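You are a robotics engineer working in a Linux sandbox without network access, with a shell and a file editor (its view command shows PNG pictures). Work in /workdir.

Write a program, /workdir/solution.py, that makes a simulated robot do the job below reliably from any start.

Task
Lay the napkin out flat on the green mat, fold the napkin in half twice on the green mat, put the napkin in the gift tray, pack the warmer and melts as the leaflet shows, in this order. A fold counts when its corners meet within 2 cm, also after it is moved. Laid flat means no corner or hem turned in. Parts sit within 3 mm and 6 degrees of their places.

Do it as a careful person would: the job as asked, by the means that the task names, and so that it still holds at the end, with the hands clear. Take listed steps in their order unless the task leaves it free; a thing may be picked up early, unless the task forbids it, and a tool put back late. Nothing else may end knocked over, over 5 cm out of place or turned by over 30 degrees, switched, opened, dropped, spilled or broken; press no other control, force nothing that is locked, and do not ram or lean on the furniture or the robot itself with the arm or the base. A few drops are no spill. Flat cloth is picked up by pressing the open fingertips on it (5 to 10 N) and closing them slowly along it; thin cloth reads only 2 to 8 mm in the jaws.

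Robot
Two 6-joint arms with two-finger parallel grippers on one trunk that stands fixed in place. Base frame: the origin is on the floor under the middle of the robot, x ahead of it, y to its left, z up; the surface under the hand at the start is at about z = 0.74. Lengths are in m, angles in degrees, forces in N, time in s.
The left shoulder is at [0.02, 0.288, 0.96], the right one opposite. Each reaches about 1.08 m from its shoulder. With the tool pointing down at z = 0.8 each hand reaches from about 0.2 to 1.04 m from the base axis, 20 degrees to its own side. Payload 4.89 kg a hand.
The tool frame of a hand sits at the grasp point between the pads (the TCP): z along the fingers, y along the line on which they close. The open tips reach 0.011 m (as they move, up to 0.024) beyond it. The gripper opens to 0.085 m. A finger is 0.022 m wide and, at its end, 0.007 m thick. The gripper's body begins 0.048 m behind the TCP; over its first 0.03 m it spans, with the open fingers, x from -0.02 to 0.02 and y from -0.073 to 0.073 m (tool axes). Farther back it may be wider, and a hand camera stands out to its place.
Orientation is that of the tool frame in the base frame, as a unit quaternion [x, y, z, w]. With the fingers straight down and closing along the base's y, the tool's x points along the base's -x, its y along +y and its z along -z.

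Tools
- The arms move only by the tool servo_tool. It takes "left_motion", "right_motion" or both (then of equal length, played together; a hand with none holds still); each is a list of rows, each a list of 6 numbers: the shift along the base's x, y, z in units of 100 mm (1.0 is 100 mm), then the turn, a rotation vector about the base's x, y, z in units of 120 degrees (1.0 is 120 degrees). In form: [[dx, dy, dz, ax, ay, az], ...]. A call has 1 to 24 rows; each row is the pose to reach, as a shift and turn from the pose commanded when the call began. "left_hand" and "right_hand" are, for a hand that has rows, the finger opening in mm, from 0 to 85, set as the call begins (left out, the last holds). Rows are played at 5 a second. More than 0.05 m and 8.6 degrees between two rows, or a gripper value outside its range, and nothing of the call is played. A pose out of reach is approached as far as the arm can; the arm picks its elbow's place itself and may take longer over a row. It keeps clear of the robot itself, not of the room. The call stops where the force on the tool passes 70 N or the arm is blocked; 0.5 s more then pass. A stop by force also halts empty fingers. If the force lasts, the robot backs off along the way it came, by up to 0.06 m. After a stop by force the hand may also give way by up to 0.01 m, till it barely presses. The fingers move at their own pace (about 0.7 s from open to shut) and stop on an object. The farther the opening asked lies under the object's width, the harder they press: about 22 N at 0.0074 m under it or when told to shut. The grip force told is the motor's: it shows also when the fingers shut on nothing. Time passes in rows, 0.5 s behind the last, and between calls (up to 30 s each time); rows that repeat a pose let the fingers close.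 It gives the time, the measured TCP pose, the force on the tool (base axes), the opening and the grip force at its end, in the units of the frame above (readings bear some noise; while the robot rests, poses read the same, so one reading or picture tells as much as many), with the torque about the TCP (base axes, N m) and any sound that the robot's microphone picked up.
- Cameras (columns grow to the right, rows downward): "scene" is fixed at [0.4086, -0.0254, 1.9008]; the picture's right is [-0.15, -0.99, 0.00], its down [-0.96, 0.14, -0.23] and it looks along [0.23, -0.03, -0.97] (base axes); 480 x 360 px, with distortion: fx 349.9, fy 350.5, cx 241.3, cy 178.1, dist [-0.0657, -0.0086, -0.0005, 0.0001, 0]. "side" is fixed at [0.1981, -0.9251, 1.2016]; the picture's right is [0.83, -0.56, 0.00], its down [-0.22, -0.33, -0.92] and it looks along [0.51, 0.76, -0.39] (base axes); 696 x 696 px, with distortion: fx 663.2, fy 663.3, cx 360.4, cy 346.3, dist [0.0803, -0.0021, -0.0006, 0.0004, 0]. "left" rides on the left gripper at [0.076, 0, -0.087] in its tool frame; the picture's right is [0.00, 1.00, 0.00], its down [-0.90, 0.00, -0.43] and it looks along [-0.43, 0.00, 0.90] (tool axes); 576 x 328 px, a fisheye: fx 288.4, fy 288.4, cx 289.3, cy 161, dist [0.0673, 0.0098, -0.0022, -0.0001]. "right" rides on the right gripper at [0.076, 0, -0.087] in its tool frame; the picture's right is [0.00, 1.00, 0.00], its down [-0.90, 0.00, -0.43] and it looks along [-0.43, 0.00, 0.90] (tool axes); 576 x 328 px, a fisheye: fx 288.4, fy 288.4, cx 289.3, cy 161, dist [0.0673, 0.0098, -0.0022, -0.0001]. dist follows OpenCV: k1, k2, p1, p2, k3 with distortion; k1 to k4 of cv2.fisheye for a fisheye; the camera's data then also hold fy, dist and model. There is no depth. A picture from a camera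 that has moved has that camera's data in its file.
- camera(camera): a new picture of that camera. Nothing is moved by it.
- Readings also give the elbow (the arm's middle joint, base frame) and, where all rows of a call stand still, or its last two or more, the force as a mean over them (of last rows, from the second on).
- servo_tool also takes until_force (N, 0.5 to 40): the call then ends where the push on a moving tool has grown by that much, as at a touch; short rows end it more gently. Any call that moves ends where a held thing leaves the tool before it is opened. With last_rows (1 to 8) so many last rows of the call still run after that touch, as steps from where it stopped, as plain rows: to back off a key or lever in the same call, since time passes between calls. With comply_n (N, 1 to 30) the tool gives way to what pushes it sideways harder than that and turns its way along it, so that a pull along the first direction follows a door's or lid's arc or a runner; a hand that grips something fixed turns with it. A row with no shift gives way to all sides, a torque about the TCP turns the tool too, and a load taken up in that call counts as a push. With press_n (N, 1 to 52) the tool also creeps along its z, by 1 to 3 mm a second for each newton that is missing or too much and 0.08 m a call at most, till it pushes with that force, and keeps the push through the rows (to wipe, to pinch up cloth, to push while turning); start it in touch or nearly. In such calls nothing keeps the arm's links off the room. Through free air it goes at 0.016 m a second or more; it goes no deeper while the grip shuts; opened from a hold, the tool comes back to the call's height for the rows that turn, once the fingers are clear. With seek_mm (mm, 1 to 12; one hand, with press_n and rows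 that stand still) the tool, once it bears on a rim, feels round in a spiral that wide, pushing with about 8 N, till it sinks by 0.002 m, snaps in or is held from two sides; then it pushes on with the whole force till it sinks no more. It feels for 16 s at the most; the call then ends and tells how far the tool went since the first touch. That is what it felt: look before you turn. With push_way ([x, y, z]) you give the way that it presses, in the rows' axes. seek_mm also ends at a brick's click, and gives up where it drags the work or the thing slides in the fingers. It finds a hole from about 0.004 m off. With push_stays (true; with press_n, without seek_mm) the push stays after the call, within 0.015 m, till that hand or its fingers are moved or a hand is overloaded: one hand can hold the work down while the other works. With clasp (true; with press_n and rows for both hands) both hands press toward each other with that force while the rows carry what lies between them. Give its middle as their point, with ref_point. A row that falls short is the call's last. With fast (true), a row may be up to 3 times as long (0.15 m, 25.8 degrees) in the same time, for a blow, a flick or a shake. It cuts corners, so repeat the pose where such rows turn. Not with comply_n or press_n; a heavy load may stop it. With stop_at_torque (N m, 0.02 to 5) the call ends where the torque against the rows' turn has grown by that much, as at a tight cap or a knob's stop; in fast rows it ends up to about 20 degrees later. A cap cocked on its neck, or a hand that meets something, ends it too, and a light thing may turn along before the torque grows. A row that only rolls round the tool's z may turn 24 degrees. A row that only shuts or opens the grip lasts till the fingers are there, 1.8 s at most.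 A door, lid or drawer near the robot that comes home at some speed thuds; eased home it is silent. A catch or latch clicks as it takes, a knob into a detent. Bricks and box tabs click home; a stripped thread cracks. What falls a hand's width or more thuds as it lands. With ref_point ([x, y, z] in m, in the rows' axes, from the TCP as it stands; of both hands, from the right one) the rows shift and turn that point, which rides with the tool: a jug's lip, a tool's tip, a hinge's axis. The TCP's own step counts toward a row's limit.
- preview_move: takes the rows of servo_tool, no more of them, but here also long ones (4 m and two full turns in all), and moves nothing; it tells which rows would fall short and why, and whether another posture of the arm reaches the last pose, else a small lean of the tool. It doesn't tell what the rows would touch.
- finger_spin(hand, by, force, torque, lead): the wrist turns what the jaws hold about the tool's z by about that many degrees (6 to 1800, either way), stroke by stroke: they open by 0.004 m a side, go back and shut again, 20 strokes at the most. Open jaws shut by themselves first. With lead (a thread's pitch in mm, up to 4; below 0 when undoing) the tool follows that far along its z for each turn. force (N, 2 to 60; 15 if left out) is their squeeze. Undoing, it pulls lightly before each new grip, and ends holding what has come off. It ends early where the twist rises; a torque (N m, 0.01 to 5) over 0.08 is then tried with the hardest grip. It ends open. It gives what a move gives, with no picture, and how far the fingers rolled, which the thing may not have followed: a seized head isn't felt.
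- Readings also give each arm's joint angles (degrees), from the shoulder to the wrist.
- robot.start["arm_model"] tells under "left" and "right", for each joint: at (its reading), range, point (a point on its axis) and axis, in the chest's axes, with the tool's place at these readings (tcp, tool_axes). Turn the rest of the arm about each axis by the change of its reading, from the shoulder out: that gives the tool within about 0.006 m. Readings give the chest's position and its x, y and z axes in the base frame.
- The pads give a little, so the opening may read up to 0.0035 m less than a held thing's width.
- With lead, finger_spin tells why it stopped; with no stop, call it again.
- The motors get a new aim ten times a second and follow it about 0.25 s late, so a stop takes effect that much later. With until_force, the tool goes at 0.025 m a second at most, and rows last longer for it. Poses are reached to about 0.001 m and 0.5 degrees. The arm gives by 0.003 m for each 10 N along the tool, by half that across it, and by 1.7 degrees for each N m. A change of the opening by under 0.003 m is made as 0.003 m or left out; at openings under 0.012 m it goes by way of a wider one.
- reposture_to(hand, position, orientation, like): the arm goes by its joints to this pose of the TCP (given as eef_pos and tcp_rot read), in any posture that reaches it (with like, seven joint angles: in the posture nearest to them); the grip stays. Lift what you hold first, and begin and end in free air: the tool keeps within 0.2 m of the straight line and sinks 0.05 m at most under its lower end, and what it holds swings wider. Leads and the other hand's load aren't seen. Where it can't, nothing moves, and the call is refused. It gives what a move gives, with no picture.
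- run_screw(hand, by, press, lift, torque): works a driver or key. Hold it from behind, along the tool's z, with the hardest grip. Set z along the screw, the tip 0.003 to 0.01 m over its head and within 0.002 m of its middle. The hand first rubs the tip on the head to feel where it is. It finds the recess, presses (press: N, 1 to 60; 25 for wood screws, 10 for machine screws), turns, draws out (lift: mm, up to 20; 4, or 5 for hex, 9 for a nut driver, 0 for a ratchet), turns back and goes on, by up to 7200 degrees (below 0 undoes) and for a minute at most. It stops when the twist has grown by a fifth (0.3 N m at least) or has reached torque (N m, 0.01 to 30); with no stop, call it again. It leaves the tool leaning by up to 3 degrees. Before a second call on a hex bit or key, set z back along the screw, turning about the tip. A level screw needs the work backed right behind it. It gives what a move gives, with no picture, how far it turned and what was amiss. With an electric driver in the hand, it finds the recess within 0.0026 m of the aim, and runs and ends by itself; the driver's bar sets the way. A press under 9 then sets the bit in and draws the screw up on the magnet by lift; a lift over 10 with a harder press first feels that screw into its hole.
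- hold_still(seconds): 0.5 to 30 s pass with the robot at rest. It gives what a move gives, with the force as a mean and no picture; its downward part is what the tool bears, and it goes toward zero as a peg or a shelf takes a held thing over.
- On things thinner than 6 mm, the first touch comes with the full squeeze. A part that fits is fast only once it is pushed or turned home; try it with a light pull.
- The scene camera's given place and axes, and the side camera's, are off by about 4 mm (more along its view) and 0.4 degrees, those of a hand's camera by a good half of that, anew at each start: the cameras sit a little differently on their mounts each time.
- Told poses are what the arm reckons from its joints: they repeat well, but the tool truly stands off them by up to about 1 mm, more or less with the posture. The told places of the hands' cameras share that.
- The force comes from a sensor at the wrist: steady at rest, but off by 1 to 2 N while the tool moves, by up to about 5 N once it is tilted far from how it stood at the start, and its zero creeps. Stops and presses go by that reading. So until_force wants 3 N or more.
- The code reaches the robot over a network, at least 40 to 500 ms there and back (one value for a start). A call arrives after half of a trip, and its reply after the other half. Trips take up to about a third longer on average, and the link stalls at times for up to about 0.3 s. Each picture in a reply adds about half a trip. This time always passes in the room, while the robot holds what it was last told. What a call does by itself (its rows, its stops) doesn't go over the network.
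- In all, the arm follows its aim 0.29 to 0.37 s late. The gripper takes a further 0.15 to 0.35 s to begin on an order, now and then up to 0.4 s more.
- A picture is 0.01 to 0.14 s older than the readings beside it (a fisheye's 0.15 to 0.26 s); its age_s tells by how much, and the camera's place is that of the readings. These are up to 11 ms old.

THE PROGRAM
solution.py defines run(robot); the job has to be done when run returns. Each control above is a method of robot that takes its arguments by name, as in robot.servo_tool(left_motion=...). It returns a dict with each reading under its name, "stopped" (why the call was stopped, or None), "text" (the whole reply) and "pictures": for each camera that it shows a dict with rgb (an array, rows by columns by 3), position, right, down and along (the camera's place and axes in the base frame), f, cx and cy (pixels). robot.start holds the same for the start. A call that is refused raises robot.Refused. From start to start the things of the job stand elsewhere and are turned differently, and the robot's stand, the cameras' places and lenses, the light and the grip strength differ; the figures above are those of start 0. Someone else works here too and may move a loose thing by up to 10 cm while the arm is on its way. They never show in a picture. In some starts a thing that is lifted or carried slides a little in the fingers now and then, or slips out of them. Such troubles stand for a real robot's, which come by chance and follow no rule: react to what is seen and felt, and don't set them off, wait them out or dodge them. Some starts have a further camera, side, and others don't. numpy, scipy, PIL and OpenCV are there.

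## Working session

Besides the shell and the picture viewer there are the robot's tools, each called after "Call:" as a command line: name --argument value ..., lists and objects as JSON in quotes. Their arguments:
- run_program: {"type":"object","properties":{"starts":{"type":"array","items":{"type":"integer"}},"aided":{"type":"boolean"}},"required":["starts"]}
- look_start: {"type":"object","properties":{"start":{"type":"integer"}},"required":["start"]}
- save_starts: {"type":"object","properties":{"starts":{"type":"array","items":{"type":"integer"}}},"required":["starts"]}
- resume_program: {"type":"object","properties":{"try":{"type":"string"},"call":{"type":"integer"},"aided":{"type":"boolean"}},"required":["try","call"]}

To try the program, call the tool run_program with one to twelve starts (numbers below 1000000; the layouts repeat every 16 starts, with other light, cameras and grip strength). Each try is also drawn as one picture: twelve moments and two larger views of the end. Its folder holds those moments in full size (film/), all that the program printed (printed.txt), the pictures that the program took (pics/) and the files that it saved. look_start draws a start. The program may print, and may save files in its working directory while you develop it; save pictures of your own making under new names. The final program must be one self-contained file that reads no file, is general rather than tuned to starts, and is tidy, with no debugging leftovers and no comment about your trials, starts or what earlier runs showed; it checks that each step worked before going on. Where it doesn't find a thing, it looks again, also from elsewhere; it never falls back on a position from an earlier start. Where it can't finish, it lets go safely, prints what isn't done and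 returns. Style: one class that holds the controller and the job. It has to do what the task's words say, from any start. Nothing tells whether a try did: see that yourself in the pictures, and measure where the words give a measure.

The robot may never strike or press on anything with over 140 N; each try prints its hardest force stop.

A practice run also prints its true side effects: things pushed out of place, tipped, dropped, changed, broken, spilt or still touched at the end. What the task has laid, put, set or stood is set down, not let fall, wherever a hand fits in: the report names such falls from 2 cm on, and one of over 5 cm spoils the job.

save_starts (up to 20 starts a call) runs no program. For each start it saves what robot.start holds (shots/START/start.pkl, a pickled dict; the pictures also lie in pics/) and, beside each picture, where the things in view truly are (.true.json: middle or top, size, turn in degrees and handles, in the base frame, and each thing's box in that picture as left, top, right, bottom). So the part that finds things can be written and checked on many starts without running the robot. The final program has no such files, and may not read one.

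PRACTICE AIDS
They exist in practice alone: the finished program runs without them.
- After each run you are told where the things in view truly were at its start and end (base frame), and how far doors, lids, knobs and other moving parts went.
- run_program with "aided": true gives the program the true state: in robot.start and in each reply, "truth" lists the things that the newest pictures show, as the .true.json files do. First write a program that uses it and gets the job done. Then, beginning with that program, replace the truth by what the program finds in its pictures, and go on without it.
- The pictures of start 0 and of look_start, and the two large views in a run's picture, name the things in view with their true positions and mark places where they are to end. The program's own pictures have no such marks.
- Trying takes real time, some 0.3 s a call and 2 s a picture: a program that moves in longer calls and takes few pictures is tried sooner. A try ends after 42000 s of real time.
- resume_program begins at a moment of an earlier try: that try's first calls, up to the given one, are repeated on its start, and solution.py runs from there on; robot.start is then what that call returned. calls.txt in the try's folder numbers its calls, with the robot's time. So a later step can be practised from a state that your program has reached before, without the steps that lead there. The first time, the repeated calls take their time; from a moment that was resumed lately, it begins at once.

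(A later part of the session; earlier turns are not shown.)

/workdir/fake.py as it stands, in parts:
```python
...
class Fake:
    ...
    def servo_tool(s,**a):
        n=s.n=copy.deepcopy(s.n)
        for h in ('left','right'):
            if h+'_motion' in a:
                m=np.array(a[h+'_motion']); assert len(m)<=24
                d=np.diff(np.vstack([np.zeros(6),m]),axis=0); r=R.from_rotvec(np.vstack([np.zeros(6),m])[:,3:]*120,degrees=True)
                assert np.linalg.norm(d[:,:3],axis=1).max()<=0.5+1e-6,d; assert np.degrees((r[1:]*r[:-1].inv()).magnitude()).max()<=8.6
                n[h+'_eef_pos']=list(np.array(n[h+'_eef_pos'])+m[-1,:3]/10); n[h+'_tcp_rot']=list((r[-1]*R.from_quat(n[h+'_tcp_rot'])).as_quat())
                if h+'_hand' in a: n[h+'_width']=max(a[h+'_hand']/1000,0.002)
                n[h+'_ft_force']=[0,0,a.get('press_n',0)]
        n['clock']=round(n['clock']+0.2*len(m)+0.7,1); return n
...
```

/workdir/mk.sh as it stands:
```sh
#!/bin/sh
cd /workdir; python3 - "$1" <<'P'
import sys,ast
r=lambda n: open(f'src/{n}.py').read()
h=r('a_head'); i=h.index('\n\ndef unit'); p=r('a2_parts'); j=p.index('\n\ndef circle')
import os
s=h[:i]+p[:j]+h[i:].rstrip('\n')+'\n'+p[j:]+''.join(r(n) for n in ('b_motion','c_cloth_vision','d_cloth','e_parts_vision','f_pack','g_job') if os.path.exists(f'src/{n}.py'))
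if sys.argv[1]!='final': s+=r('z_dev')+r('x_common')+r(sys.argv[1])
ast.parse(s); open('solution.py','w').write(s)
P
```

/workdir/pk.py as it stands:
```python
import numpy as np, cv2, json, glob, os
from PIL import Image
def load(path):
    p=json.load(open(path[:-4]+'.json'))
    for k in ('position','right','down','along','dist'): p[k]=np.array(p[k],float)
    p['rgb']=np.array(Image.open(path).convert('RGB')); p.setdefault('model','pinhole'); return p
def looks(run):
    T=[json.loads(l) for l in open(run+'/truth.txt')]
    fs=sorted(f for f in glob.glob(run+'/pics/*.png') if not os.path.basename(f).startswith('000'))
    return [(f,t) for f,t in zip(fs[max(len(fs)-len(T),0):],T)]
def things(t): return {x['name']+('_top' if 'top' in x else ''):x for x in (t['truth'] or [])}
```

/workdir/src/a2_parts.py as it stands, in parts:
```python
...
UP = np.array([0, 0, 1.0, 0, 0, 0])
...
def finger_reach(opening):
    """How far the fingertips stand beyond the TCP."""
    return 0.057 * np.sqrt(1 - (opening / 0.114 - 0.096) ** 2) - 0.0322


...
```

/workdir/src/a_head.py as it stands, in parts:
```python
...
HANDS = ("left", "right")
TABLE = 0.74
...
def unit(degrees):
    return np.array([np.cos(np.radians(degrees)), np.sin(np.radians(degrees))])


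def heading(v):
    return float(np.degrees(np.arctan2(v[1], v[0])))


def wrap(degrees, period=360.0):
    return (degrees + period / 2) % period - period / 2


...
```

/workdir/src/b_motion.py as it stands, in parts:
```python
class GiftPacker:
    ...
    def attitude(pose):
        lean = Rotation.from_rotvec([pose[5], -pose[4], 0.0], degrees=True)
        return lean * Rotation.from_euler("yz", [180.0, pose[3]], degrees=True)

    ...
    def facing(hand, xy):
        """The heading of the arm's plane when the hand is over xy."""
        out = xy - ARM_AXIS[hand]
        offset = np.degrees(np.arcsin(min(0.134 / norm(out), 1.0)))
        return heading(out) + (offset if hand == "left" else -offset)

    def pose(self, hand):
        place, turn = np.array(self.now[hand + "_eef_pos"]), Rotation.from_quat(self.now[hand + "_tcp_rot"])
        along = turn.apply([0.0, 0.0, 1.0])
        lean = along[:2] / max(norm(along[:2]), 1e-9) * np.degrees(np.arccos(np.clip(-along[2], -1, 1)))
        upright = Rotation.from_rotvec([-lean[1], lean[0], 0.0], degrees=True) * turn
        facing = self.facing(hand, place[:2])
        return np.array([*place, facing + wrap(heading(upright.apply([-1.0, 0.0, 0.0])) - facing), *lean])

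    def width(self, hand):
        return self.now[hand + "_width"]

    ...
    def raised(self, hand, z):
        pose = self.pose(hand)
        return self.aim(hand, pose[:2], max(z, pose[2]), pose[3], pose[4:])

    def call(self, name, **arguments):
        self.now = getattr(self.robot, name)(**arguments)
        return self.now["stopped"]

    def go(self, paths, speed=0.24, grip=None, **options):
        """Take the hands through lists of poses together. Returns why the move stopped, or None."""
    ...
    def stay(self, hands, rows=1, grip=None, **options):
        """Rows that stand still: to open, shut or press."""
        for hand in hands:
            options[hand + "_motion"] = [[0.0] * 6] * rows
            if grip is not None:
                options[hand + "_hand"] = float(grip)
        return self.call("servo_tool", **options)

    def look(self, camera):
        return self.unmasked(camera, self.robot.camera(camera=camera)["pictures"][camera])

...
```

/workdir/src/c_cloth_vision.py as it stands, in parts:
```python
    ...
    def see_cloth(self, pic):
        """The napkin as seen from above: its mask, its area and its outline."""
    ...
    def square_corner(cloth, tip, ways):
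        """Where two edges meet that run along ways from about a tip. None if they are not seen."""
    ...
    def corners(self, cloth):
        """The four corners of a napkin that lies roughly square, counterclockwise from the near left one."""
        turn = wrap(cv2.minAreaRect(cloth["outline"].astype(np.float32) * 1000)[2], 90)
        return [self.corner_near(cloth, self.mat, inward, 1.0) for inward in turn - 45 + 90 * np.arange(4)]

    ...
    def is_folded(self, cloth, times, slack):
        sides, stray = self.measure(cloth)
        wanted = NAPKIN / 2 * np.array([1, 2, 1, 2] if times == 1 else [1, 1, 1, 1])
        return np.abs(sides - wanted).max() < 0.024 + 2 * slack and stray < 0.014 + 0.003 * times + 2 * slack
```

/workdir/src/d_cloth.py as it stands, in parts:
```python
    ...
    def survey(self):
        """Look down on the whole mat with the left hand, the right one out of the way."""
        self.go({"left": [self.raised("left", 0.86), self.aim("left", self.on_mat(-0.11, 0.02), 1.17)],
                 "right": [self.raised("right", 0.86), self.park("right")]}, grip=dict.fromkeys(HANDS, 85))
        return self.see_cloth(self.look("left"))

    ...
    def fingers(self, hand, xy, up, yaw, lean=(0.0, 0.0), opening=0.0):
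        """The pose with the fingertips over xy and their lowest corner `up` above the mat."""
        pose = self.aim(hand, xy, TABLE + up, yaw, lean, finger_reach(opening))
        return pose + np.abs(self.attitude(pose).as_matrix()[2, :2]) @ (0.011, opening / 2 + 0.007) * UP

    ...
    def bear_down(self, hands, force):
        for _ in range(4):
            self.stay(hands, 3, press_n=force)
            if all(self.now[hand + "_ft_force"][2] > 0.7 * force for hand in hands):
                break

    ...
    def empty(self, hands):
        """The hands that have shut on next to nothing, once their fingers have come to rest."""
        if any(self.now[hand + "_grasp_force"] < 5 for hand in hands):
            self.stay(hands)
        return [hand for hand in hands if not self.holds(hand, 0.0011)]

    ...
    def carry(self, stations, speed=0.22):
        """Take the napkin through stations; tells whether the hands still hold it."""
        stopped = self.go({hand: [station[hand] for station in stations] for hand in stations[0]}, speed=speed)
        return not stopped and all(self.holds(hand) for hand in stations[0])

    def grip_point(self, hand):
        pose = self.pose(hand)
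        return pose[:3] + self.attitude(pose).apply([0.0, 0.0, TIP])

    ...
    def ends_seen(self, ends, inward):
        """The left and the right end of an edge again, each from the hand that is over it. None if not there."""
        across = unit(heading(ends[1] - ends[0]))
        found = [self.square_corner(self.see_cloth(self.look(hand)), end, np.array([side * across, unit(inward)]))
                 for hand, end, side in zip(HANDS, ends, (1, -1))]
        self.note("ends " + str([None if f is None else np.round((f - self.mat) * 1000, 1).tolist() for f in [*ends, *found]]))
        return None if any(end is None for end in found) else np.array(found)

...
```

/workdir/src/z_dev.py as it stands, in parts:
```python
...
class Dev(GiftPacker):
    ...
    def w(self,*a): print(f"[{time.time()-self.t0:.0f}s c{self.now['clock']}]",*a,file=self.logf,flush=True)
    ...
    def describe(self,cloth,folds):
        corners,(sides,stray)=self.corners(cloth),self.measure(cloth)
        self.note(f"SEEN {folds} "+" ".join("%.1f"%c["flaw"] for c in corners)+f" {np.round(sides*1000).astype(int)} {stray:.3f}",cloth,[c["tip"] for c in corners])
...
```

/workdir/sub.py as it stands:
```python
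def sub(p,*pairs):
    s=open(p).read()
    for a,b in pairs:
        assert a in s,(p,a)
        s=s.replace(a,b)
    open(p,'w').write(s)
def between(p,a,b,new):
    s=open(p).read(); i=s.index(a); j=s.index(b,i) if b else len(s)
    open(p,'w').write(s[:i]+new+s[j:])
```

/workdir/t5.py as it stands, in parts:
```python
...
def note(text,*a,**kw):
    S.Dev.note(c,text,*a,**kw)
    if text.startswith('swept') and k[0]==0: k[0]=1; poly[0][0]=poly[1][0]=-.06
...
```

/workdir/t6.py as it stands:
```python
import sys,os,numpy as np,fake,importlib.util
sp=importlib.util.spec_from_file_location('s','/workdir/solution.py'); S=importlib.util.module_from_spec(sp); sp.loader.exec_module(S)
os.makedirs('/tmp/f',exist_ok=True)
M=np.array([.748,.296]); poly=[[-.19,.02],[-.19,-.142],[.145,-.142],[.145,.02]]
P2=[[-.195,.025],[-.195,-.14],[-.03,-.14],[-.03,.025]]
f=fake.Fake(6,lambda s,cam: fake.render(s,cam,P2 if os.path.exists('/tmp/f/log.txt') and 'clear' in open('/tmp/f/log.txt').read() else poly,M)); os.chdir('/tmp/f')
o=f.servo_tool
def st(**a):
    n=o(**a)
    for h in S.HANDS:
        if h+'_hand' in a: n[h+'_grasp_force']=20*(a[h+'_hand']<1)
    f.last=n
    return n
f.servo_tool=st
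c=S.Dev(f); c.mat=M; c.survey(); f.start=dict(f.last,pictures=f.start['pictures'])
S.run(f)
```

```bash
cd /workdir; grep -n "def finger_reach" -A6 src/a2_parts.py; grep -n "def find_tray" -A28 src/e_parts_vision.py; grep -n "def fit_sockets" -A30 src/e_parts_vision.py; grep -n "TRUE" runs/011_start8/log.txt | cut -c1-200 | sed -n 1,14p
python3 - <<'E'
from sub import sub
sub('src/b_motion.py',("""        facing = self.facing(hand, place[:2])
        return np.array([*place, facing + wrap(heading(upright.apply([-1.0, 0.0, 0.0])) - facing), *lean])""","""        about = self.facing(hand, place[:2]) + self.now[hand + "_joint angles"][-1]
        return np.array([*place, about + wrap(heading(upright.apply([-1.0, 0.0, 0.0])) - about), *lean])"""))
sub('fake.py',("""                if h+'_hand' in a: n[h+'_width']""","""                n[h+'_joint angles'][-1]+=m[-1,3:]@R.from_quat(n[h+'_tcp_rot']).apply([0,0,-120])
                if h+'_hand' in a: n[h+'_width']"""))
E
cat > src/run27.py <<'E'
SLANT=55.0
def run_no(): 
    b=os.path.basename(os.getcwd())[:3]
    return int(b) if b.isdigit() else 0
def sideways(c,xy,up,line,roll,opening=0.0):
    pose=np.array([*xy,TABLE+up,line+90+roll,*(SLANT*unit(line))])
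    pose[:3]-=c.attitude(pose).apply([0.0,np.sign(90-roll)*opening/2,finger_reach(opening)])
    return pose
def still(c,hands,inward,opening,**o):
    for h in hands:
        o[h+'_motion']=[[*(5*(c.width(h)-max(opening,0.004))*unit(inward)).tolist(),0.0,0.0,0.0,0.0]]; o[h+'_hand']=1000*opening
    c.call('servo_tool',**o)
def face_fold(c,cloth,W=0.08,W2=0.048,INS=0.05,TILT=1.8,CREST=0.045,ENTER=0.014,LW=0.036,BACK=0.035):
    K=np.array([k['tip'] for k in c.corners(cloth)]); near,far=K[:2].copy(),K[:1:-1].copy()
    line=heading(near[1]-near[0]); u,a=unit(line),unit(line+90)
    arch=lambda up: c.fingers('right',near[0]+INS*u+(W/2-0.008)*a,up,line+180,TILT*a,W)
    L=lambda ahead,inside,up,roll=0.0,w=0.0: sideways(c,near[0]+ahead*a+inside*u,up,line,roll,w)
    c.go({'left':[L(CREST,-0.06,0.15,0,LW),L(CREST,-0.04,0.04,0,LW)],'right':[c.raised('right',0.86),arch(0.05)]},grip={'left':1000*LW,'right':1000*W})
    f=[c.square_corner(c.see_cloth(c.look(h)),near[0],np.array([u,a])) for h in HANDS]
    c.note('near '+str([None if p is None else np.round((p-c.mat)*1000,1).tolist() for p in [near[0],*f]]))
    if f[1] is not None: near[0]=f[1]
    c.go({'right':arch(0.003),'left':L(CREST,-0.016,0.0075,0,LW)},0.15); c.bear_down(['right'],5)
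    for o in ((W+W2)/2,W2): still(c,['right'],line+90,o,press_n=5)
    c.note('arch',shot=True)
    c.go({'left':L(CREST,ENTER,0.0075,0,LW)},0.04); c.note('entered',shot=True)
    c.stay(['left'],grip=0); c.empty(['left']); c.note(f"face {c.width('left')}",shot=True)
    inside=(c.grip_point('left')[:2]-near[0])@u; c.w('grip',np.round((c.grip_point('left')-[*c.mat,TABLE])*1000,1),inside)
    R=lambda up: c.fingers('right',near[1]-0.017*u+0.014*a,up,line+180,3*a,0.044)
    c.go({'right':[c.pose('right')+0.05*UP,R(0.05)],'left':[c.pose('left'),L(BACK,inside,0.009)]},0.15,grip={'right':1000*W2})
    c.stay(['right'],grip=44)
    f=c.square_corner(c.see_cloth(c.look('right')),near[1],np.array([-u,a])); g=c.square_corner(c.see_cloth(c.look('left')),near[0],np.array([u,a]))
    c.note('held '+str([None if p is None else np.round((p-c.mat)*1000,1).tolist() for p in [g,near[1],f]]))
    if f is not None: near[1]=f
    c.go({'right':R(0.003)},0.15); c.bear_down(['right'],5); still(c,['right'],line+90,0.0,press_n=5); c.stay(['right'],3); c.empty(['right'])
    c.note(f"swept {c.width('left')} {c.width('right')}")
    start=c.grip_point('right')[:2]; across=(start-near[0])@u
    def lifted(ahead,up,roll): return {'left':L(BACK+ahead,inside,up,roll),'right':c.fingers('right',start+ahead*a,up,line+180)}
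    def landed(ahead,up,roll,w=0.0,out=0.0):
        way=heading(far[1]-far[0]); U,A=unit(way),unit(way+90)
        return {'left':sideways(c,far[0]+(ahead-BACK)*A+inside*U,up+0.003,way,roll),'right':c.fingers('right',far[0]+(across+out)*U+(ahead-0.04)*A,up,way+180,opening=w)}
    c.carry([lifted(0.01,0.025,20),lifted(0.04,0.06,50),lifted(0.09,0.1,80)],0.16); c.note('lifted',shot=True,side=True)
    c.carry([lifted(0.15,0.11,115),landed(-0.05,0.075,145)],0.16)
    again=c.ends_seen(far,heading(far[1]-far[0])-90)
    c.carry([landed(-0.018,0.035,160)],0.16)
    again=c.ends_seen(far if again is None else again,heading(far[1]-far[0])-90)
    far=far if again is None else again
    c.carry([landed(0.0,0.008,170)],0.1); c.note('down',shot=True)
    c.go({'right':landed(0.0,0.008,170,0.04)['right']},grip={'right':40})
    c.go({'right':[landed(x,z,170,0.04)['right'] for x,z in ((0.016,0.01),(0.024,0.02),(0.035,0.018),(0.044,0.012),(0.05,0.006))]},0.06)
    c.bear_down(['right'],3); c.note('stroked',shot=True)
    way=heading(far[1]-far[0]); out=lambda d,up: sideways(c,far[0]-BACK*unit(way+90)+(inside-d)*unit(way),up,way,175,0.018)
    c.go({'left':out(0,0.011)},grip={'left':18}); c.stay(['left'],2); c.note('opened',shot=True)
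    c.go({'left':[out(0.02,0.01),out(0.045,0.01)]},0.05); c.note('withdrawn',shot=True)
    c.go({'left':[out(0.06,0.05),out(0.08,0.15)],'right':[c.pose('right')+0.04*UP,c.raised('right',0.86)]},0.15); c.note('clear',side=True)
def run(robot):
    c=Dev(robot); c.fits=[]; c.mat=np.array([0.648,0.148])
    cloth=c.see_cloth(c.look('left')); c.note('SEEN 1',cloth)
    face_fold(c,cloth)
    cloth=c.survey(); c.describe(cloth,2 if c.is_folded(cloth,2,0.0) else None)
E
./mk.sh run27; sed -e 's/M=np.array(\[.748,.296\])/M=np.array([.648,.148])/' -e 's/fake.Fake(6/fake.Fake(8/' t6.py > t7.py; python3 t7.py; cut -c1-210 /tmp/f/log.txt | grep -v look
```

```text
43:def finger_reach(opening):
44-    """How far the fingertips stand beyond the TCP."""
45-    return 0.057 * np.sqrt(1 - (opening / 0.114 - 0.096) ** 2) - 0.0322
46-
47-
48-def hand_boxes(opening):
49-    """Points on boxes, in the tool frame: three round each finger, one round the body, one round the camera."""
4:[7s c1.7] N1 flat 0 2.2 1.1 1.4 2.3 [121 131 193 186] 0.023 area 0.0249 TRUE open 0.21 top 0.819 [[-71, -61, 2], [-22, -153, 1], [-27, -124, 4], [68, 71, 14]]
5:[8s c1.7] N2 tip area 0.0249 TRUE open 0.21 top 0.819 [[-71, -61, 2], [-22, -153, 1], [-27, -124, 4], [68, 71, 14]]
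16:[228s c25.9] N3 trail L=0.413 area 0.0470 TRUE open 0.41 top 0.79 [[-19, 53, 1], [-162, 1, 1], [-1, -57, 8], [239, 124, 50]]
29:[563s c54.1] N4 corner d=0.292 area 0.0711 TRUE open 0.62 top 0.787 [[-138, 52, 2], [63, -158, 1], [41, -65, 1], [108, 208, 47]]
38:[713s c67.2] N5 hang span 0.274  TRUE open 0.18 top 1.115 [[-48, -154, 340], [6, -160, 57], [-6, 155, 71], [-36, 143, 375]]
47:[849s c81.9] N6 flat 1 0.4 0.5 0.6 0.3 [318 321 327 321] 0.009 area 0.1082 TRUE open 0.95 top 0.753 [[-195, -131, 1], [130, -133, 2], [125, 196, 1], [-198, 194, 1]]
60:[1006s c101.9] N7 hang 0.296  TRUE open 0.06 top 0.943 [[-186, 128, 37], [143, 126, 37], [142, 136, 34], [-187, 140, 36]]
66:[1082s c112.4] N8 fold1 True [165 339 165 327] 0.006 area 0.0575 TRUE open 0.5 top 0.753 [[-186, 50, 4], [146, 50, 1], [144, 57, 1], [-186, 54, 5]]
79:[1297s c133.8] N9 hang 0.133  TRUE open 0.08 top 0.945 [[-219, 51, 36], [-204, 36, 28], [-195, 54, 41], [-223, 48, 41]]
85:[1382s c144.4] N10 fold2 True [164 170 170 170] 0.008 area 0.0301 TRUE open 0.26 top 0.766 [[-132, 52, 4], [-133, 33, 1], [-113, 52, 1], [-130, 52, 5]]
94:[1501s c158.2] N11 hang  TRUE open 0.05 top 0.978 [[-294, -277, 75], [-280, -292, 69], [-271, -278, 71], [-300, -277, 80]]
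100:[1611s c169.2] N12 end  TRUE open 0.26 top 0.775 [[-184, -273, 22], [-187, -287, 21], [-184, -276, 19], [-182, -273, 23]]
[0s c1.5] N1 SEEN 1 area 0.0546 TRUE open 0.21 top 0.819 [[-73, -59, 2], [-24, -151, 1], [-29, -122, 4], [66, 73, 14]]
[0s c6.2]    servo_tool {'left_motion': 20, 'left_hand': 36.0, 'right_motion': 20, 'right_hand': 80.0}  |l [0.5035, 0.2153, 0.8082][0.0, 0.0, -55.0] F[0, 0, 0] w0.036 g0 |r [0.4901, 0.1165, 0.8046][90.0, 2.0, -
[0s c6.2] N2 near [[-189.5, 18.5], [-189.5, 20.0], [-189.5, 18.5]]  TRUE open 0.21 top 0.819 [[-73, -59, 2], [-24, -151, 1], [-29, -122, 4], [66, 73, 14]]
[0s c7.5]    servo_tool {'right_motion': 3, 'left_motion': 3}  |l [0.5035, 0.1913, 0.7757][-0.0, 0.0, -55.0] F[0, 0, 0] w0.036 g0 |r [0.4901, 0.1165, 0.7576][90.0, 2.0, -0.0] F[0, 0, 0] w0.08 g0
[0s c8.8]    servo_tool {'press_n': 5, 'right_motion': 3}  |r [0.4901, 0.1165, 0.7576][90.0, 2.0, -0.0] F[0, 0, 5] w0.08 g0
[0s c9.7]    servo_tool {'press_n': 5, 'right_motion': 1, 'right_hand': 64.0}  |r [0.4981, 0.1165, 0.7576][90.0, 2.0, -0.0] F[0, 0, 5] w0.064 g0
[0s c10.6]    servo_tool {'press_n': 5, 'right_motion': 1, 'right_hand': 48.0}  |r [0.5061, 0.1165, 0.7576][90.0, 2.0, -0.0] F[0, 0, 5] w0.048 g0
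[0s c10.6] N3 arch  TRUE open 0.21 top 0.819 [[-73, -59, 2], [-24, -151, 1], [-29, -122, 4], [66, 73, 14]]
[0s c12.3]    servo_tool {'left_motion': 5}  |l [0.5035, 0.1613, 0.7757][0.0, 0.0, -55.0] F[0, 0, 0] w0.036 g0
[0s c12.3] N4 entered  TRUE open 0.21 top 0.819 [[-73, -59, 2], [-24, -151, 1], [-29, -122, 4], [66, 73, 14]]
[0s c13.2]    servo_tool {'left_motion': 1, 'left_hand': 0.0}  |l [0.5035, 0.1613, 0.7757][0.0, 0.0, -55.0] F[0, 0, 0] w0.002 g20
[0s c13.2] N5 face 0.002  TRUE open 0.21 top 0.819 [[-73, -59, 2], [-24, -151, 1], [-29, -122, 4], [66, 73, 14]]
[0s c13.2] grip [-144.5   -5.5   22.5] 0.0239916382269709
[0s c15.1]    servo_tool {'right_motion': 6, 'right_hand': 48.0, 'left_motion': 6}  |l [0.4935, 0.1626, 0.7631][-0.0, 0.0, -55.0] F[0, 0, 0] w0.002 g20 |r [0.4713, 0.026, 0.8138][90.0, 3.0, -0.0] F[0, 0, 0] w0.
[0s c16.0]    servo_tool {'right_motion': 1, 'right_hand': 44.0}  |r [0.4713, 0.026, 0.8138][90.0, 3.0, -0.0] F[0, 0, 0] w0.044 g0
[1s c16.0] N6 held [None, [-189.5, -139.0], [-189.5, -142.0]]  TRUE open 0.21 top 0.819 [[-73, -59, 2], [-24, -151, 1], [-29, -122, 4], [66, 73, 14]]
[1s c17.3]    servo_tool {'right_motion': 3}  |r [0.4713, 0.023, 0.7668][90.0, 3.0, 0.0] F[0, 0, 0] w0.044 g0
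[1s c18.6]    servo_tool {'press_n': 5, 'right_motion': 3}  |r [0.4713, 0.023, 0.7668][90.0, 3.0, 0.0] F[0, 0, 5] w0.044 g0
[1s c19.5]    servo_tool {'press_n': 5, 'right_motion': 1, 'right_hand': 0.0}  |r [0.4913, 0.023, 0.7668][90.0, 3.0, 0.0] F[0, 0, 5] w0.002 g20
[1s c20.8]    servo_tool {'right_motion': 3}  |r [0.4913, 0.023, 0.7668][90.0, 3.0, 0.0] F[0, 0, 0] w0.002 g20
[1s c20.8] N7 swept 0.002 0.002  TRUE open 0.21 top 0.819 [[-73, -59, 2], [-24, -151, 1], [-29, -122, 4], [66, 73, 14]]
[1s c23.9]    servo_tool {'left_motion': 12, 'right_motion': 12}  |l [0.5835, 0.1626, 0.8541][80.0, 0.0, -55.0] F[0, 0, 0] w0.002 g20 |r [0.5825, 0.023, 0.8645][90.0, 0.0, 0.0] F[0, 0, 0] w0.002 g20
[1s c23.9] N8 lifted  TRUE open 0.21 top 0.819 [[-73, -59, 2], [-24, -151, 1], [-29, -122, 4], [66, 73, 14]]
[1s c26.6]    servo_tool {'left_motion': 10, 'right_motion': 10}  |l [0.705, 0.1649, 0.8321][144.0, -1.0, -55.0] F[0, 0, 0] w0.002 g20 |r [0.6987, 0.0253, 0.8395][89.0, 0.0, -0.0] F[0, 0, 0] w0.002 g20
[1s c26.6] N9 ends [[142.0, 20.0], [140.5, -142.0], [145.1, 19.8], [143.3, -142.2]]  TRUE open 0.21 top 0.819 [[-73, -59, 2], [-24, -151, 1], [-29, -122, 4], [66, 73, 14]]
[1s c27.9]    servo_tool {'left_motion': 3, 'right_motion': 3}  |l [0.737, 0.1646, 0.7921][159.0, -1.0, -55.0] F[0, 0, 0] w0.002 g20 |r [0.7307, 0.025, 0.7995][89.0, 0.0, -0.0] F[0, 0, 0] w0.002 g20
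[1s c27.9] N10 ends [[145.1, 19.8], [143.3, -142.2], [145.2, 19.7], [143.3, -142.3]]  TRUE open 0.21 top 0.819 [[-73, -59, 2], [-24, -151, 1], [-29, -122, 4], [66, 73, 14]]
[1s c29.2]    servo_tool {'left_motion': 3, 'right_motion': 3}  |l [0.7582, 0.1643, 0.7651][169.0, -1.0, -55.0] F[0, 0, 0] w0.002 g20 |r [0.7515, 0.0247, 0.7725][89.0, 0.0, -0.0] F[0, 0, 0] w0.002 g20
[1s c29.2] N11 down  TRUE open 0.21 top 0.819 [[-73, -59, 2], [-24, -151, 1], [-29, -122, 4], [66, 73, 14]]
[1s c30.1]    servo_tool {'right_motion': 1, 'right_hand': 40.0}  |r [0.7515, 0.0247, 0.7709][89.0, 0.0, -0.0] F[0, 0, 0] w0.04 g0
[1s c32.0]    servo_tool {'right_motion': 6}  |r [0.8015, 0.0241, 0.7689][89.0, 0.0, -0.0] F[0, 0, 0] w0.04 g0
[1s c33.3]    servo_tool {'press_n': 3, 'right_motion': 3}  |r [0.8015, 0.0241, 0.7689][89.0, 0.0, -0.0] F[0, 0, 3] w0.04 g0
[1s c33.3] N12 stroked  TRUE open 0.21 top 0.819 [[-73, -59, 2], [-24, -151, 1], [-29, -122, 4], [66, 73, 14]]
[1s c34.2]    servo_tool {'left_motion': 1, 'left_hand': 18.0}  |l [0.7574, 0.1593, 0.7725][174.0, -1.0, -55.0] F[0, 0, 0] w0.018 g0
[1s c35.3]    servo_tool {'left_motion': 2}  |l [0.7574, 0.1593, 0.7725][174.0, -1.0, -55.0] F[0, 0, 0] w0.018 g0
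[1s c35.3] N13 opened  TRUE open 0.21 top 0.819 [[-73, -59, 2], [-24, -151, 1], [-29, -122, 4], [66, 73, 14]]
[1s c37.2]    servo_tool {'left_motion': 6}  |l [0.7579, 0.2043, 0.7715][174.0, -1.0, -55.0] F[0, 0, 0] w0.018 g0
[1s c37.2] N14 withdrawn  TRUE open 0.21 top 0.819 [[-73, -59, 2], [-24, -151, 1], [-29, -122, 4], [66, 73, 14]]
[1s c39.1]    servo_tool {'left_motion': 6, 'right_motion': 6}  |l [0.7583, 0.2392, 0.9115][174.0, -1.0, -55.0] F[0, 0, 0] w0.018 g0 |r [0.8015, 0.0241, 0.86][89.0, 0.0, -0.0] F[0, 0, 0] w0.04 g0
[1s c39.1] N15 clear  TRUE open 0.21 top 0.819 [[-73, -59, 2], [-24, -151, 1], [-29, -122, 4], [66, 73, 14]]
[1s c44.6]    servo_tool {'left_motion': 24, 'left_hand': 85.0, 'right_motion': 24, 'right_hand': 85.0}  |l [0.538, 0.168, 1.17][0.0, -0.0, 0.0] F[0, 0, 0] w0.085 g0 |r [0.478, -0.292, 1.0][0.0, 0.0, -0.0] F[0,
[2s c44.6] N16 SEEN 2 0.1 0.2 0.1 0.5 [162 162 164 162] 0.003 area 0.0275 TRUE open 0.21 top 0.819 [[-73, -59, 2], [-24, -151, 1], [-29, -122, 4], [66, 73, 14]]
```

Call:
resume_program --try "011_start8" --call 55 --aided true

```text
start 8: the program ran to its end; ended at 177 s after 54 calls; force stops 0; side effects: none; picture: runs/044_start8/film.png
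truly, at the start (base frame, m): napkin middle [0.666, 0.094, 0.764], its own corners [[0.575, 0.089, 0.742], [0.624, -0.003, 0.741], [0.619, 0.026, 0.744], [0.714, 0.221, 0.754]], 21% lying open; green mat top [0.648, 0.148, 0.74], turned -90.0 degrees; gift tray top [0.535, -0.207, 0.758], turned -90.0 degrees; beeswax tealight middle [0.488, -0.377, 0.764], turned -90.0 degrees; melt warmer middle [0.691, -0.377, 0.781], turned -73.0 degrees; warmer dish middle [0.72, -0.478, 0.762], turned 21.0 degrees; pink wax melt middle [0.574, -0.464, 0.762], turned 95.0 degrees; green wax melt middle [0.602, -0.396, 0.762], turned -163.0 degrees; orange wax melt middle [0.509, -0.512, 0.762], turned -90.0 degrees; purple wax melt middle [0.521, -0.449, 0.762], turned 180.0 degrees; red wax melt middle [0.423, -0.405, 0.762], turned 90.0 degrees; gift tray middle [0.582, -0.207, 0.765], turned -90.0 degrees; gift board middle [0.586, -0.322, 0.746], turned -90.0 degrees; gift leaflet middle [0.929, -0.262, 0.873], turned -107.0 degrees
truly, at the end (base frame, m): napkin middle [0.711, 0.123, 0.744], its own corners [[0.666, 0.147, 0.745], [0.791, 0.204, 0.741], [0.789, 0.211, 0.741], [0.775, 0.206, 0.743]], 26% lying open; green mat top [0.648, 0.148, 0.74], turned -90.0 degrees; gift tray top [0.535, -0.207, 0.758], turned -90.0 degrees; beeswax tealight middle [0.488, -0.377, 0.764], turned -90.0 degrees; melt warmer middle [0.691, -0.377, 0.781], turned -73.0 degrees; warmer dish middle [0.72, -0.478, 0.762], turned 21.0 degrees; pink wax melt middle [0.574, -0.464, 0.762], turned 95.0 degrees; green wax melt middle [0.602, -0.396, 0.762], turned -163.0 degrees; orange wax melt middle [0.509, -0.512, 0.762], turned -90.0 degrees; purple wax melt middle [0.521, -0.449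, 0.762], turned 180.0 degrees; red wax melt middle [0.423, -0.405, 0.762], turned 90.0 degrees; gift board middle [0.586, -0.322, 0.746], turned -90.0 degrees; gift tray middle [0.582, -0.207, 0.765], turned -90.0 degrees
```

```bash
cd /workdir; grep -v "look " runs/044_start8/log.txt | cut -c1-230; python3 sh.py v/a.png runs/044_start8 400 4 0.2 164 3lr 4lr 5lr 6lr 8lr 11lr 12lr 14lr
```

```text
[2s c112.4] N1 SEEN 1 area 0.0576 TRUE open 0.5 top 0.753 [[-188, 52, 4], [144, 52, 1], [142, 59, 1], [-188, 56, 5]]
[16s c117.8]    servo_tool {'left_motion': 20, 'left_hand': 36.0, 'right_motion': 20, 'right_hand': 80.0}  |l [0.5012, 0.2489, 0.808][1.0, 0.0, -55.0] F[0.2, -2.3, 1.8] w0.0365 g0.0 |r [0.4886, 0.1501, 0.8049][90.0, 2.0, -0.0] F[-
[20s c117.8] N2 near [[-191.0, 51.5], [-192.7, 52.7], [-189.7, 54.4]]  TRUE open 0.5 top 0.753 [[-188, 52, 4], [144, 52, 1], [142, 59, 1], [-188, 56, 5]]
[25s c120.0]    servo_tool {'right_motion': 3, 'left_motion': 3}  |l [0.503, 0.2273, 0.7751][0.0, 0.0, -55.0] F[1.2, -1.8, 1.4] w0.0365 g0.0 |r [0.4908, 0.1525, 0.7583][90.0, 2.0, 0.0] F[-0.4, 0.3, -0.1] w0.0806 g0.0
[33s c121.5]    servo_tool {'press_n': 5, 'right_motion': 3}  |r [0.4909, 0.1526, 0.7537][90.0, 2.0, 0.0] F[-0.6, -0.5, 4.6] w0.0809 g1.6
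[49s c123.3]    servo_tool {'press_n': 5, 'right_motion': 1, 'right_hand': 64.0}  |r [0.4981, 0.1535, 0.7579][90.0, 1.0, 0.0] F[-5.9, -1.3, 14.2] w0.0657 g5.8
[61s c125.1]    servo_tool {'press_n': 5, 'right_motion': 1, 'right_hand': 48.0}  |r [0.5073, 0.1538, 0.7617][90.0, 2.0, 0.0] F[-5.3, -1.2, 14.9] w0.0483 g4.7
[68s c125.1] N3 arch  TRUE open 0.48 top 0.767 [[-166, 53, 1], [141, 53, 1], [139, 60, 1], [-171, 55, 8]]
[85s c127.7]    servo_tool {'left_motion': 5}  |l [0.5041, 0.2002, 0.776][1.0, 1.0, -56.0] F[0.3, 5.6, 0.4] w0.0365 g0.0
[92s c127.7] N4 entered  TRUE open 0.48 top 0.769 [[-164, 50, 1], [141, 53, 1], [139, 60, 1], [-168, 55, 9]]
[109s c129.9]    servo_tool {'left_motion': 1, 'left_hand': 0.0}  |l [0.5034, 0.1979, 0.7761][1.0, 1.0, -55.0] F[1.0, -1.9, 1.3] w0.0015 g33.9
[121s c129.9] N5 face 0.0015  TRUE open 0.47 top 0.774 [[-159, 49, 1], [141, 53, 1], [139, 60, 1], [-165, 51, 23]]
[121s c129.9] grip [-144.3   31.1   22.8] 0.02365160663802915
[142s c132.1]    servo_tool {'right_motion': 7, 'right_hand': 48.0, 'left_motion': 7} STOP stopped in row 4 (right hand): the held thing left the tool; the commanded pose is now the measured one |l [0.5017, 0.1984, 0.7733][1.0, 1.
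[142s c132.1]       TEXT stopped in row 4 (right hand): the held thing left the tool; the commanded pose is now the measured one
[167s c133.8]    servo_tool {'right_motion': 1, 'right_hand': 44.0}  |r [0.4999, 0.1313, 0.8052][90.0, 2.0, 0.0] F[-0.1, 0.0, -0.4] w0.0441 g0.1
[179s c133.8] N6 held [None, [-189.5, -112.0], None]  TRUE open 0.48 top 0.771 [[-159, 50, 1], [141, 53, 1], [139, 60, 1], [-168, 51, 21]]
[207s c136.5]    servo_tool {'right_motion': 5}  |r [0.4711, 0.053, 0.7663][90.0, 3.0, 0.0] F[-0.3, 0.0, -0.3] w0.0441 g0.2
[230s c138.0]    servo_tool {'press_n': 5, 'right_motion': 3}  |r [0.4713, 0.0531, 0.763][90.0, 3.0, 0.0] F[-0.7, -1.2, 5.8] w0.0441 g0.8
[267s c140.2]    servo_tool {'press_n': 5, 'right_motion': 1, 'right_hand': 0.0}  |r [0.4924, 0.0538, 0.7648][91.0, 3.0, 0.0] F[1.0, -0.3, 9.0] w0.003 g16.5
[297s c141.7]    servo_tool {'right_motion': 3}  |r [0.4925, 0.0539, 0.7647][91.0, 4.0, 0.0] F[-0.1, -1.6, 9.8] w0.0027 g33.2
[297s c141.7] N7 swept 0.0015 0.0027  TRUE open 0.48 top 0.771 [[-159, 50, 1], [141, 53, 1], [139, 60, 1], [-168, 51, 21]]
[355s c145.1]    servo_tool {'left_motion': 12, 'right_motion': 12}  |l [0.5831, 0.1999, 0.8544][81.0, 1.0, -55.0] F[0.8, -2.3, 1.0] w0.0015 g34.0 |r [0.5828, 0.0544, 0.8608][91.0, -1.0, -0.0] F[-0.8, -0.4, -0.5] w0.0023 g33.2
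[374s c145.1] N8 lifted  TRUE open 0.36 top 0.873 [[-107, -33, 2], [141, 53, 1], [139, 60, 1], [-72, 33, 133]]
[425s c149.0]    servo_tool {'left_motion': 10, 'right_motion': 10}  |l [0.7007, 0.194, 0.8313][149.0, 4.0, -55.0] F[0.7, -2.1, 0.9] w0.0015 g33.8 |r [0.7063, 0.0489, 0.8394][94.0, 0.0, 0.0] F[-0.6, 0.0, -0.3] w0.0023 g34.2
[440s c149.0] N9 ends [[137.5, 56.0], [149.5, -107.5], [140.5, 61.7], [144.2, -102.6]]  TRUE open 0.28 top 0.834 [[-28, -39, 17], [141, 53, 1], [139, 60, 1], [77, 39, 87]]
[470s c151.3]    servo_tool {'left_motion': 3, 'right_motion': 3}  |l [0.7342, 0.1969, 0.7921][164.0, 4.0, -55.0] F[0.5, -2.3, 2.0] w0.0015 g33.9 |r [0.7386, 0.0516, 0.7999][94.0, -0.0, -0.0] F[-0.7, -0.2, -0.7] w0.0023 g34.0
[485s c151.3] N10 ends [[140.5, 61.7], [144.2, -102.6], [140.1, 61.0], [143.7, -103.9]]  TRUE open 0.26 top 0.791 [[-6, -23, 16], [141, 53, 1], [139, 60, 1], [102, 39, 38]]
[516s c153.6]    servo_tool {'left_motion': 3, 'right_motion': 3}  |l [0.7524, 0.2049, 0.765][171.0, 1.0, -55.0] F[0.5, -2.2, 1.8] w0.0015 g34.0 |r [0.7516, 0.0598, 0.773][91.0, -0.0, -0.0] F[-1.0, -0.1, 1.6] w0.0027 g34.0
[529s c153.6] N11 down  TRUE open 0.25 top 0.774 [[7, -12, 8], [141, 53, 1], [139, 60, 1], [118, 47, 9]]
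[557s c156.1]    servo_tool {'right_motion': 1, 'right_hand': 40.0}  |r [0.7511, 0.0592, 0.7702][91.0, -0.0, -0.0] F[-0.6, -0.1, -0.4] w0.0403 g0.1
[584s c158.2]    servo_tool {'right_motion': 6}  |r [0.8011, 0.0603, 0.7689][91.0, 0.0, 0.0] F[-0.7, -0.5, -0.4] w0.0407 g0.1
[607s c159.7]    servo_tool {'press_n': 3, 'right_motion': 3}  |r [0.8012, 0.0601, 0.766][91.0, 0.0, 0.0] F[-1.2, -0.7, 2.2] w0.0407 g0.2
[618s c159.7] N12 stroked  TRUE open 0.26 top 0.772 [[19, -19, 5], [143, 56, 1], [140, 63, 1], [122, 54, 10]]
[641s c162.1]    servo_tool {'left_motion': 1, 'left_hand': 18.0}  |l [0.7527, 0.1996, 0.7725][176.0, 1.0, -55.0] F[0.5, -1.5, 1.2] w0.0175 g0.1
[654s c163.4]    servo_tool {'left_motion': 2}  |l [0.7527, 0.1996, 0.7725][176.0, 1.0, -55.0] F[0.3, -1.5, 1.1] w0.0175 g0.0
[662s c163.4] N13 opened  TRUE open 0.26 top 0.771 [[17, -14, 5], [143, 56, 1], [140, 63, 1], [123, 56, 12]]
[684s c166.2]    servo_tool {'left_motion': 6}  |l [0.7508, 0.2442, 0.7717][177.0, 2.0, -55.0] F[0.2, -2.3, 0.7] w0.0175 g0.1
[692s c166.2] N14 withdrawn  TRUE open 0.26 top 0.771 [[17, -14, 5], [143, 56, 1], [141, 63, 1], [127, 58, 3]]
[708s c169.0]    servo_tool {'left_motion': 6, 'right_motion': 6}  |l [0.7515, 0.2797, 0.9117][176.0, 1.0, -55.0] F[1.5, -2.2, 1.3] w0.0175 g0.1 |r [0.8011, 0.0606, 0.859][91.0, 0.0, 0.0] F[-0.4, -0.3, -0.6] w0.0407 g0.1
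[710s c169.0] N15 clear  TRUE open 0.26 top 0.767 [[18, -1, 5], [143, 56, 1], [141, 63, 1], [127, 58, 3]]
[721s c172.9]    servo_tool {'left_motion': 13, 'left_hand': 85.0, 'right_motion': 13, 'right_hand': 85.0}  |l [0.6425, 0.2231, 1.0431][84.0, 0.0, -27.0] F[0.1, -0.8, -0.6] w0.0851 g0.1 |r [0.6359, -0.1199, 0.9312][45.0, 0.0, 0.0]
[731s c176.2]    servo_tool {'left_motion': 12, 'left_hand': 85.0, 'right_motion': 12, 'right_hand': 85.0}  |l [0.538, 0.1684, 1.1694][-0.0, 0.0, 0.0] F[-0.5, 0.0, -0.2] w0.0851 g0.1 |r [0.4777, -0.292, 0.9997][0.0, 0.0, 0.0] F[-0
[734s c176.2] N16 SEEN 2 0.4 0.2 0.2 0.3 [168 167 166 158] 0.005 area 0.0286 TRUE open 0.26 top 0.767 [[18, -1, 5], [143, 56, 1], [141, 63, 1], [127, 58, 3]]
```

View /workdir/v/a.png

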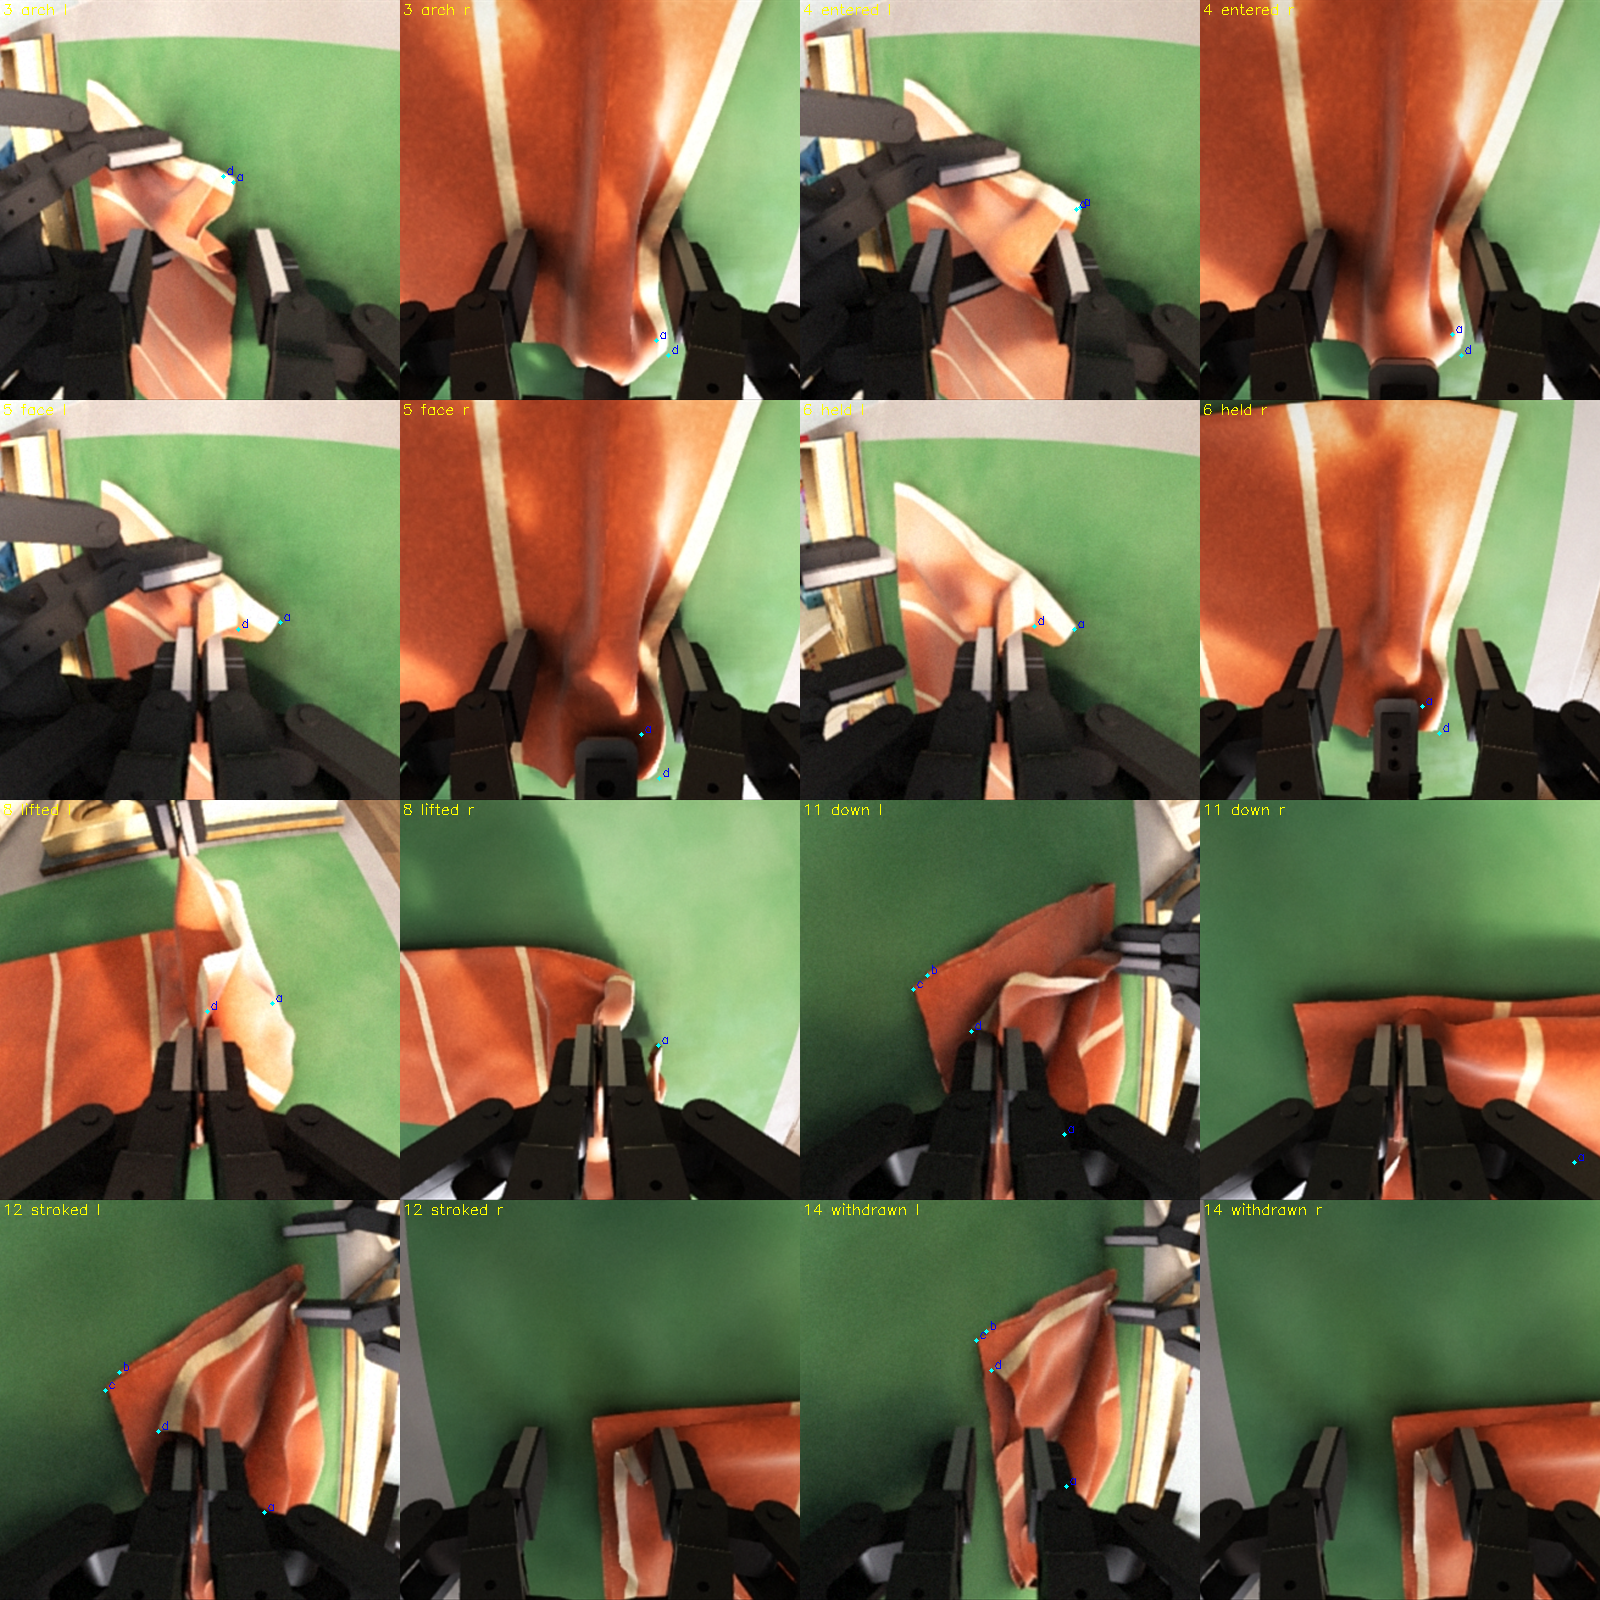

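```bash
cd /workdir; python3 - <<'E'
import pk,cv2,numpy as np,re
d='runs/044_start8'; looks=pk.looks(d); ims=[]
for n,box in ((4,(250,90,400,240)),(6,(250,90,400,240)),(8,(250,90,400,240)),(5,(230,178,380,328)),(7,(230,178,380,328)),(9,(230,178,380,328))):
    f,t=looks[n-1]; p=pk.load(f); x0,y0,x1,y1=box
    ims.append(cv2.resize(p['rgb'][y0:y1,x0:x1,::-1].copy(),(540,540),interpolation=cv2.INTER_CUBIC))
cv2.imwrite('v/a.png',np.vstack([np.hstack(ims[:3]),np.hstack(ims[3:])]))
E
grep -n "look" runs/044_start8/log.txt | head -10
```

```text
1:[2s c112.4]    look left 1
4:[18s c117.8]    look left 2
5:[20s c117.8]    look right 3
11:[64s c125.1]    look left 4
12:[68s c125.1]    look right 5
15:[88s c127.7]    look left 6
16:[92s c127.7]    look right 7
19:[113s c129.9]    look left 8
20:[121s c129.9]    look right 9
26:[172s c133.8]    look right 10
```

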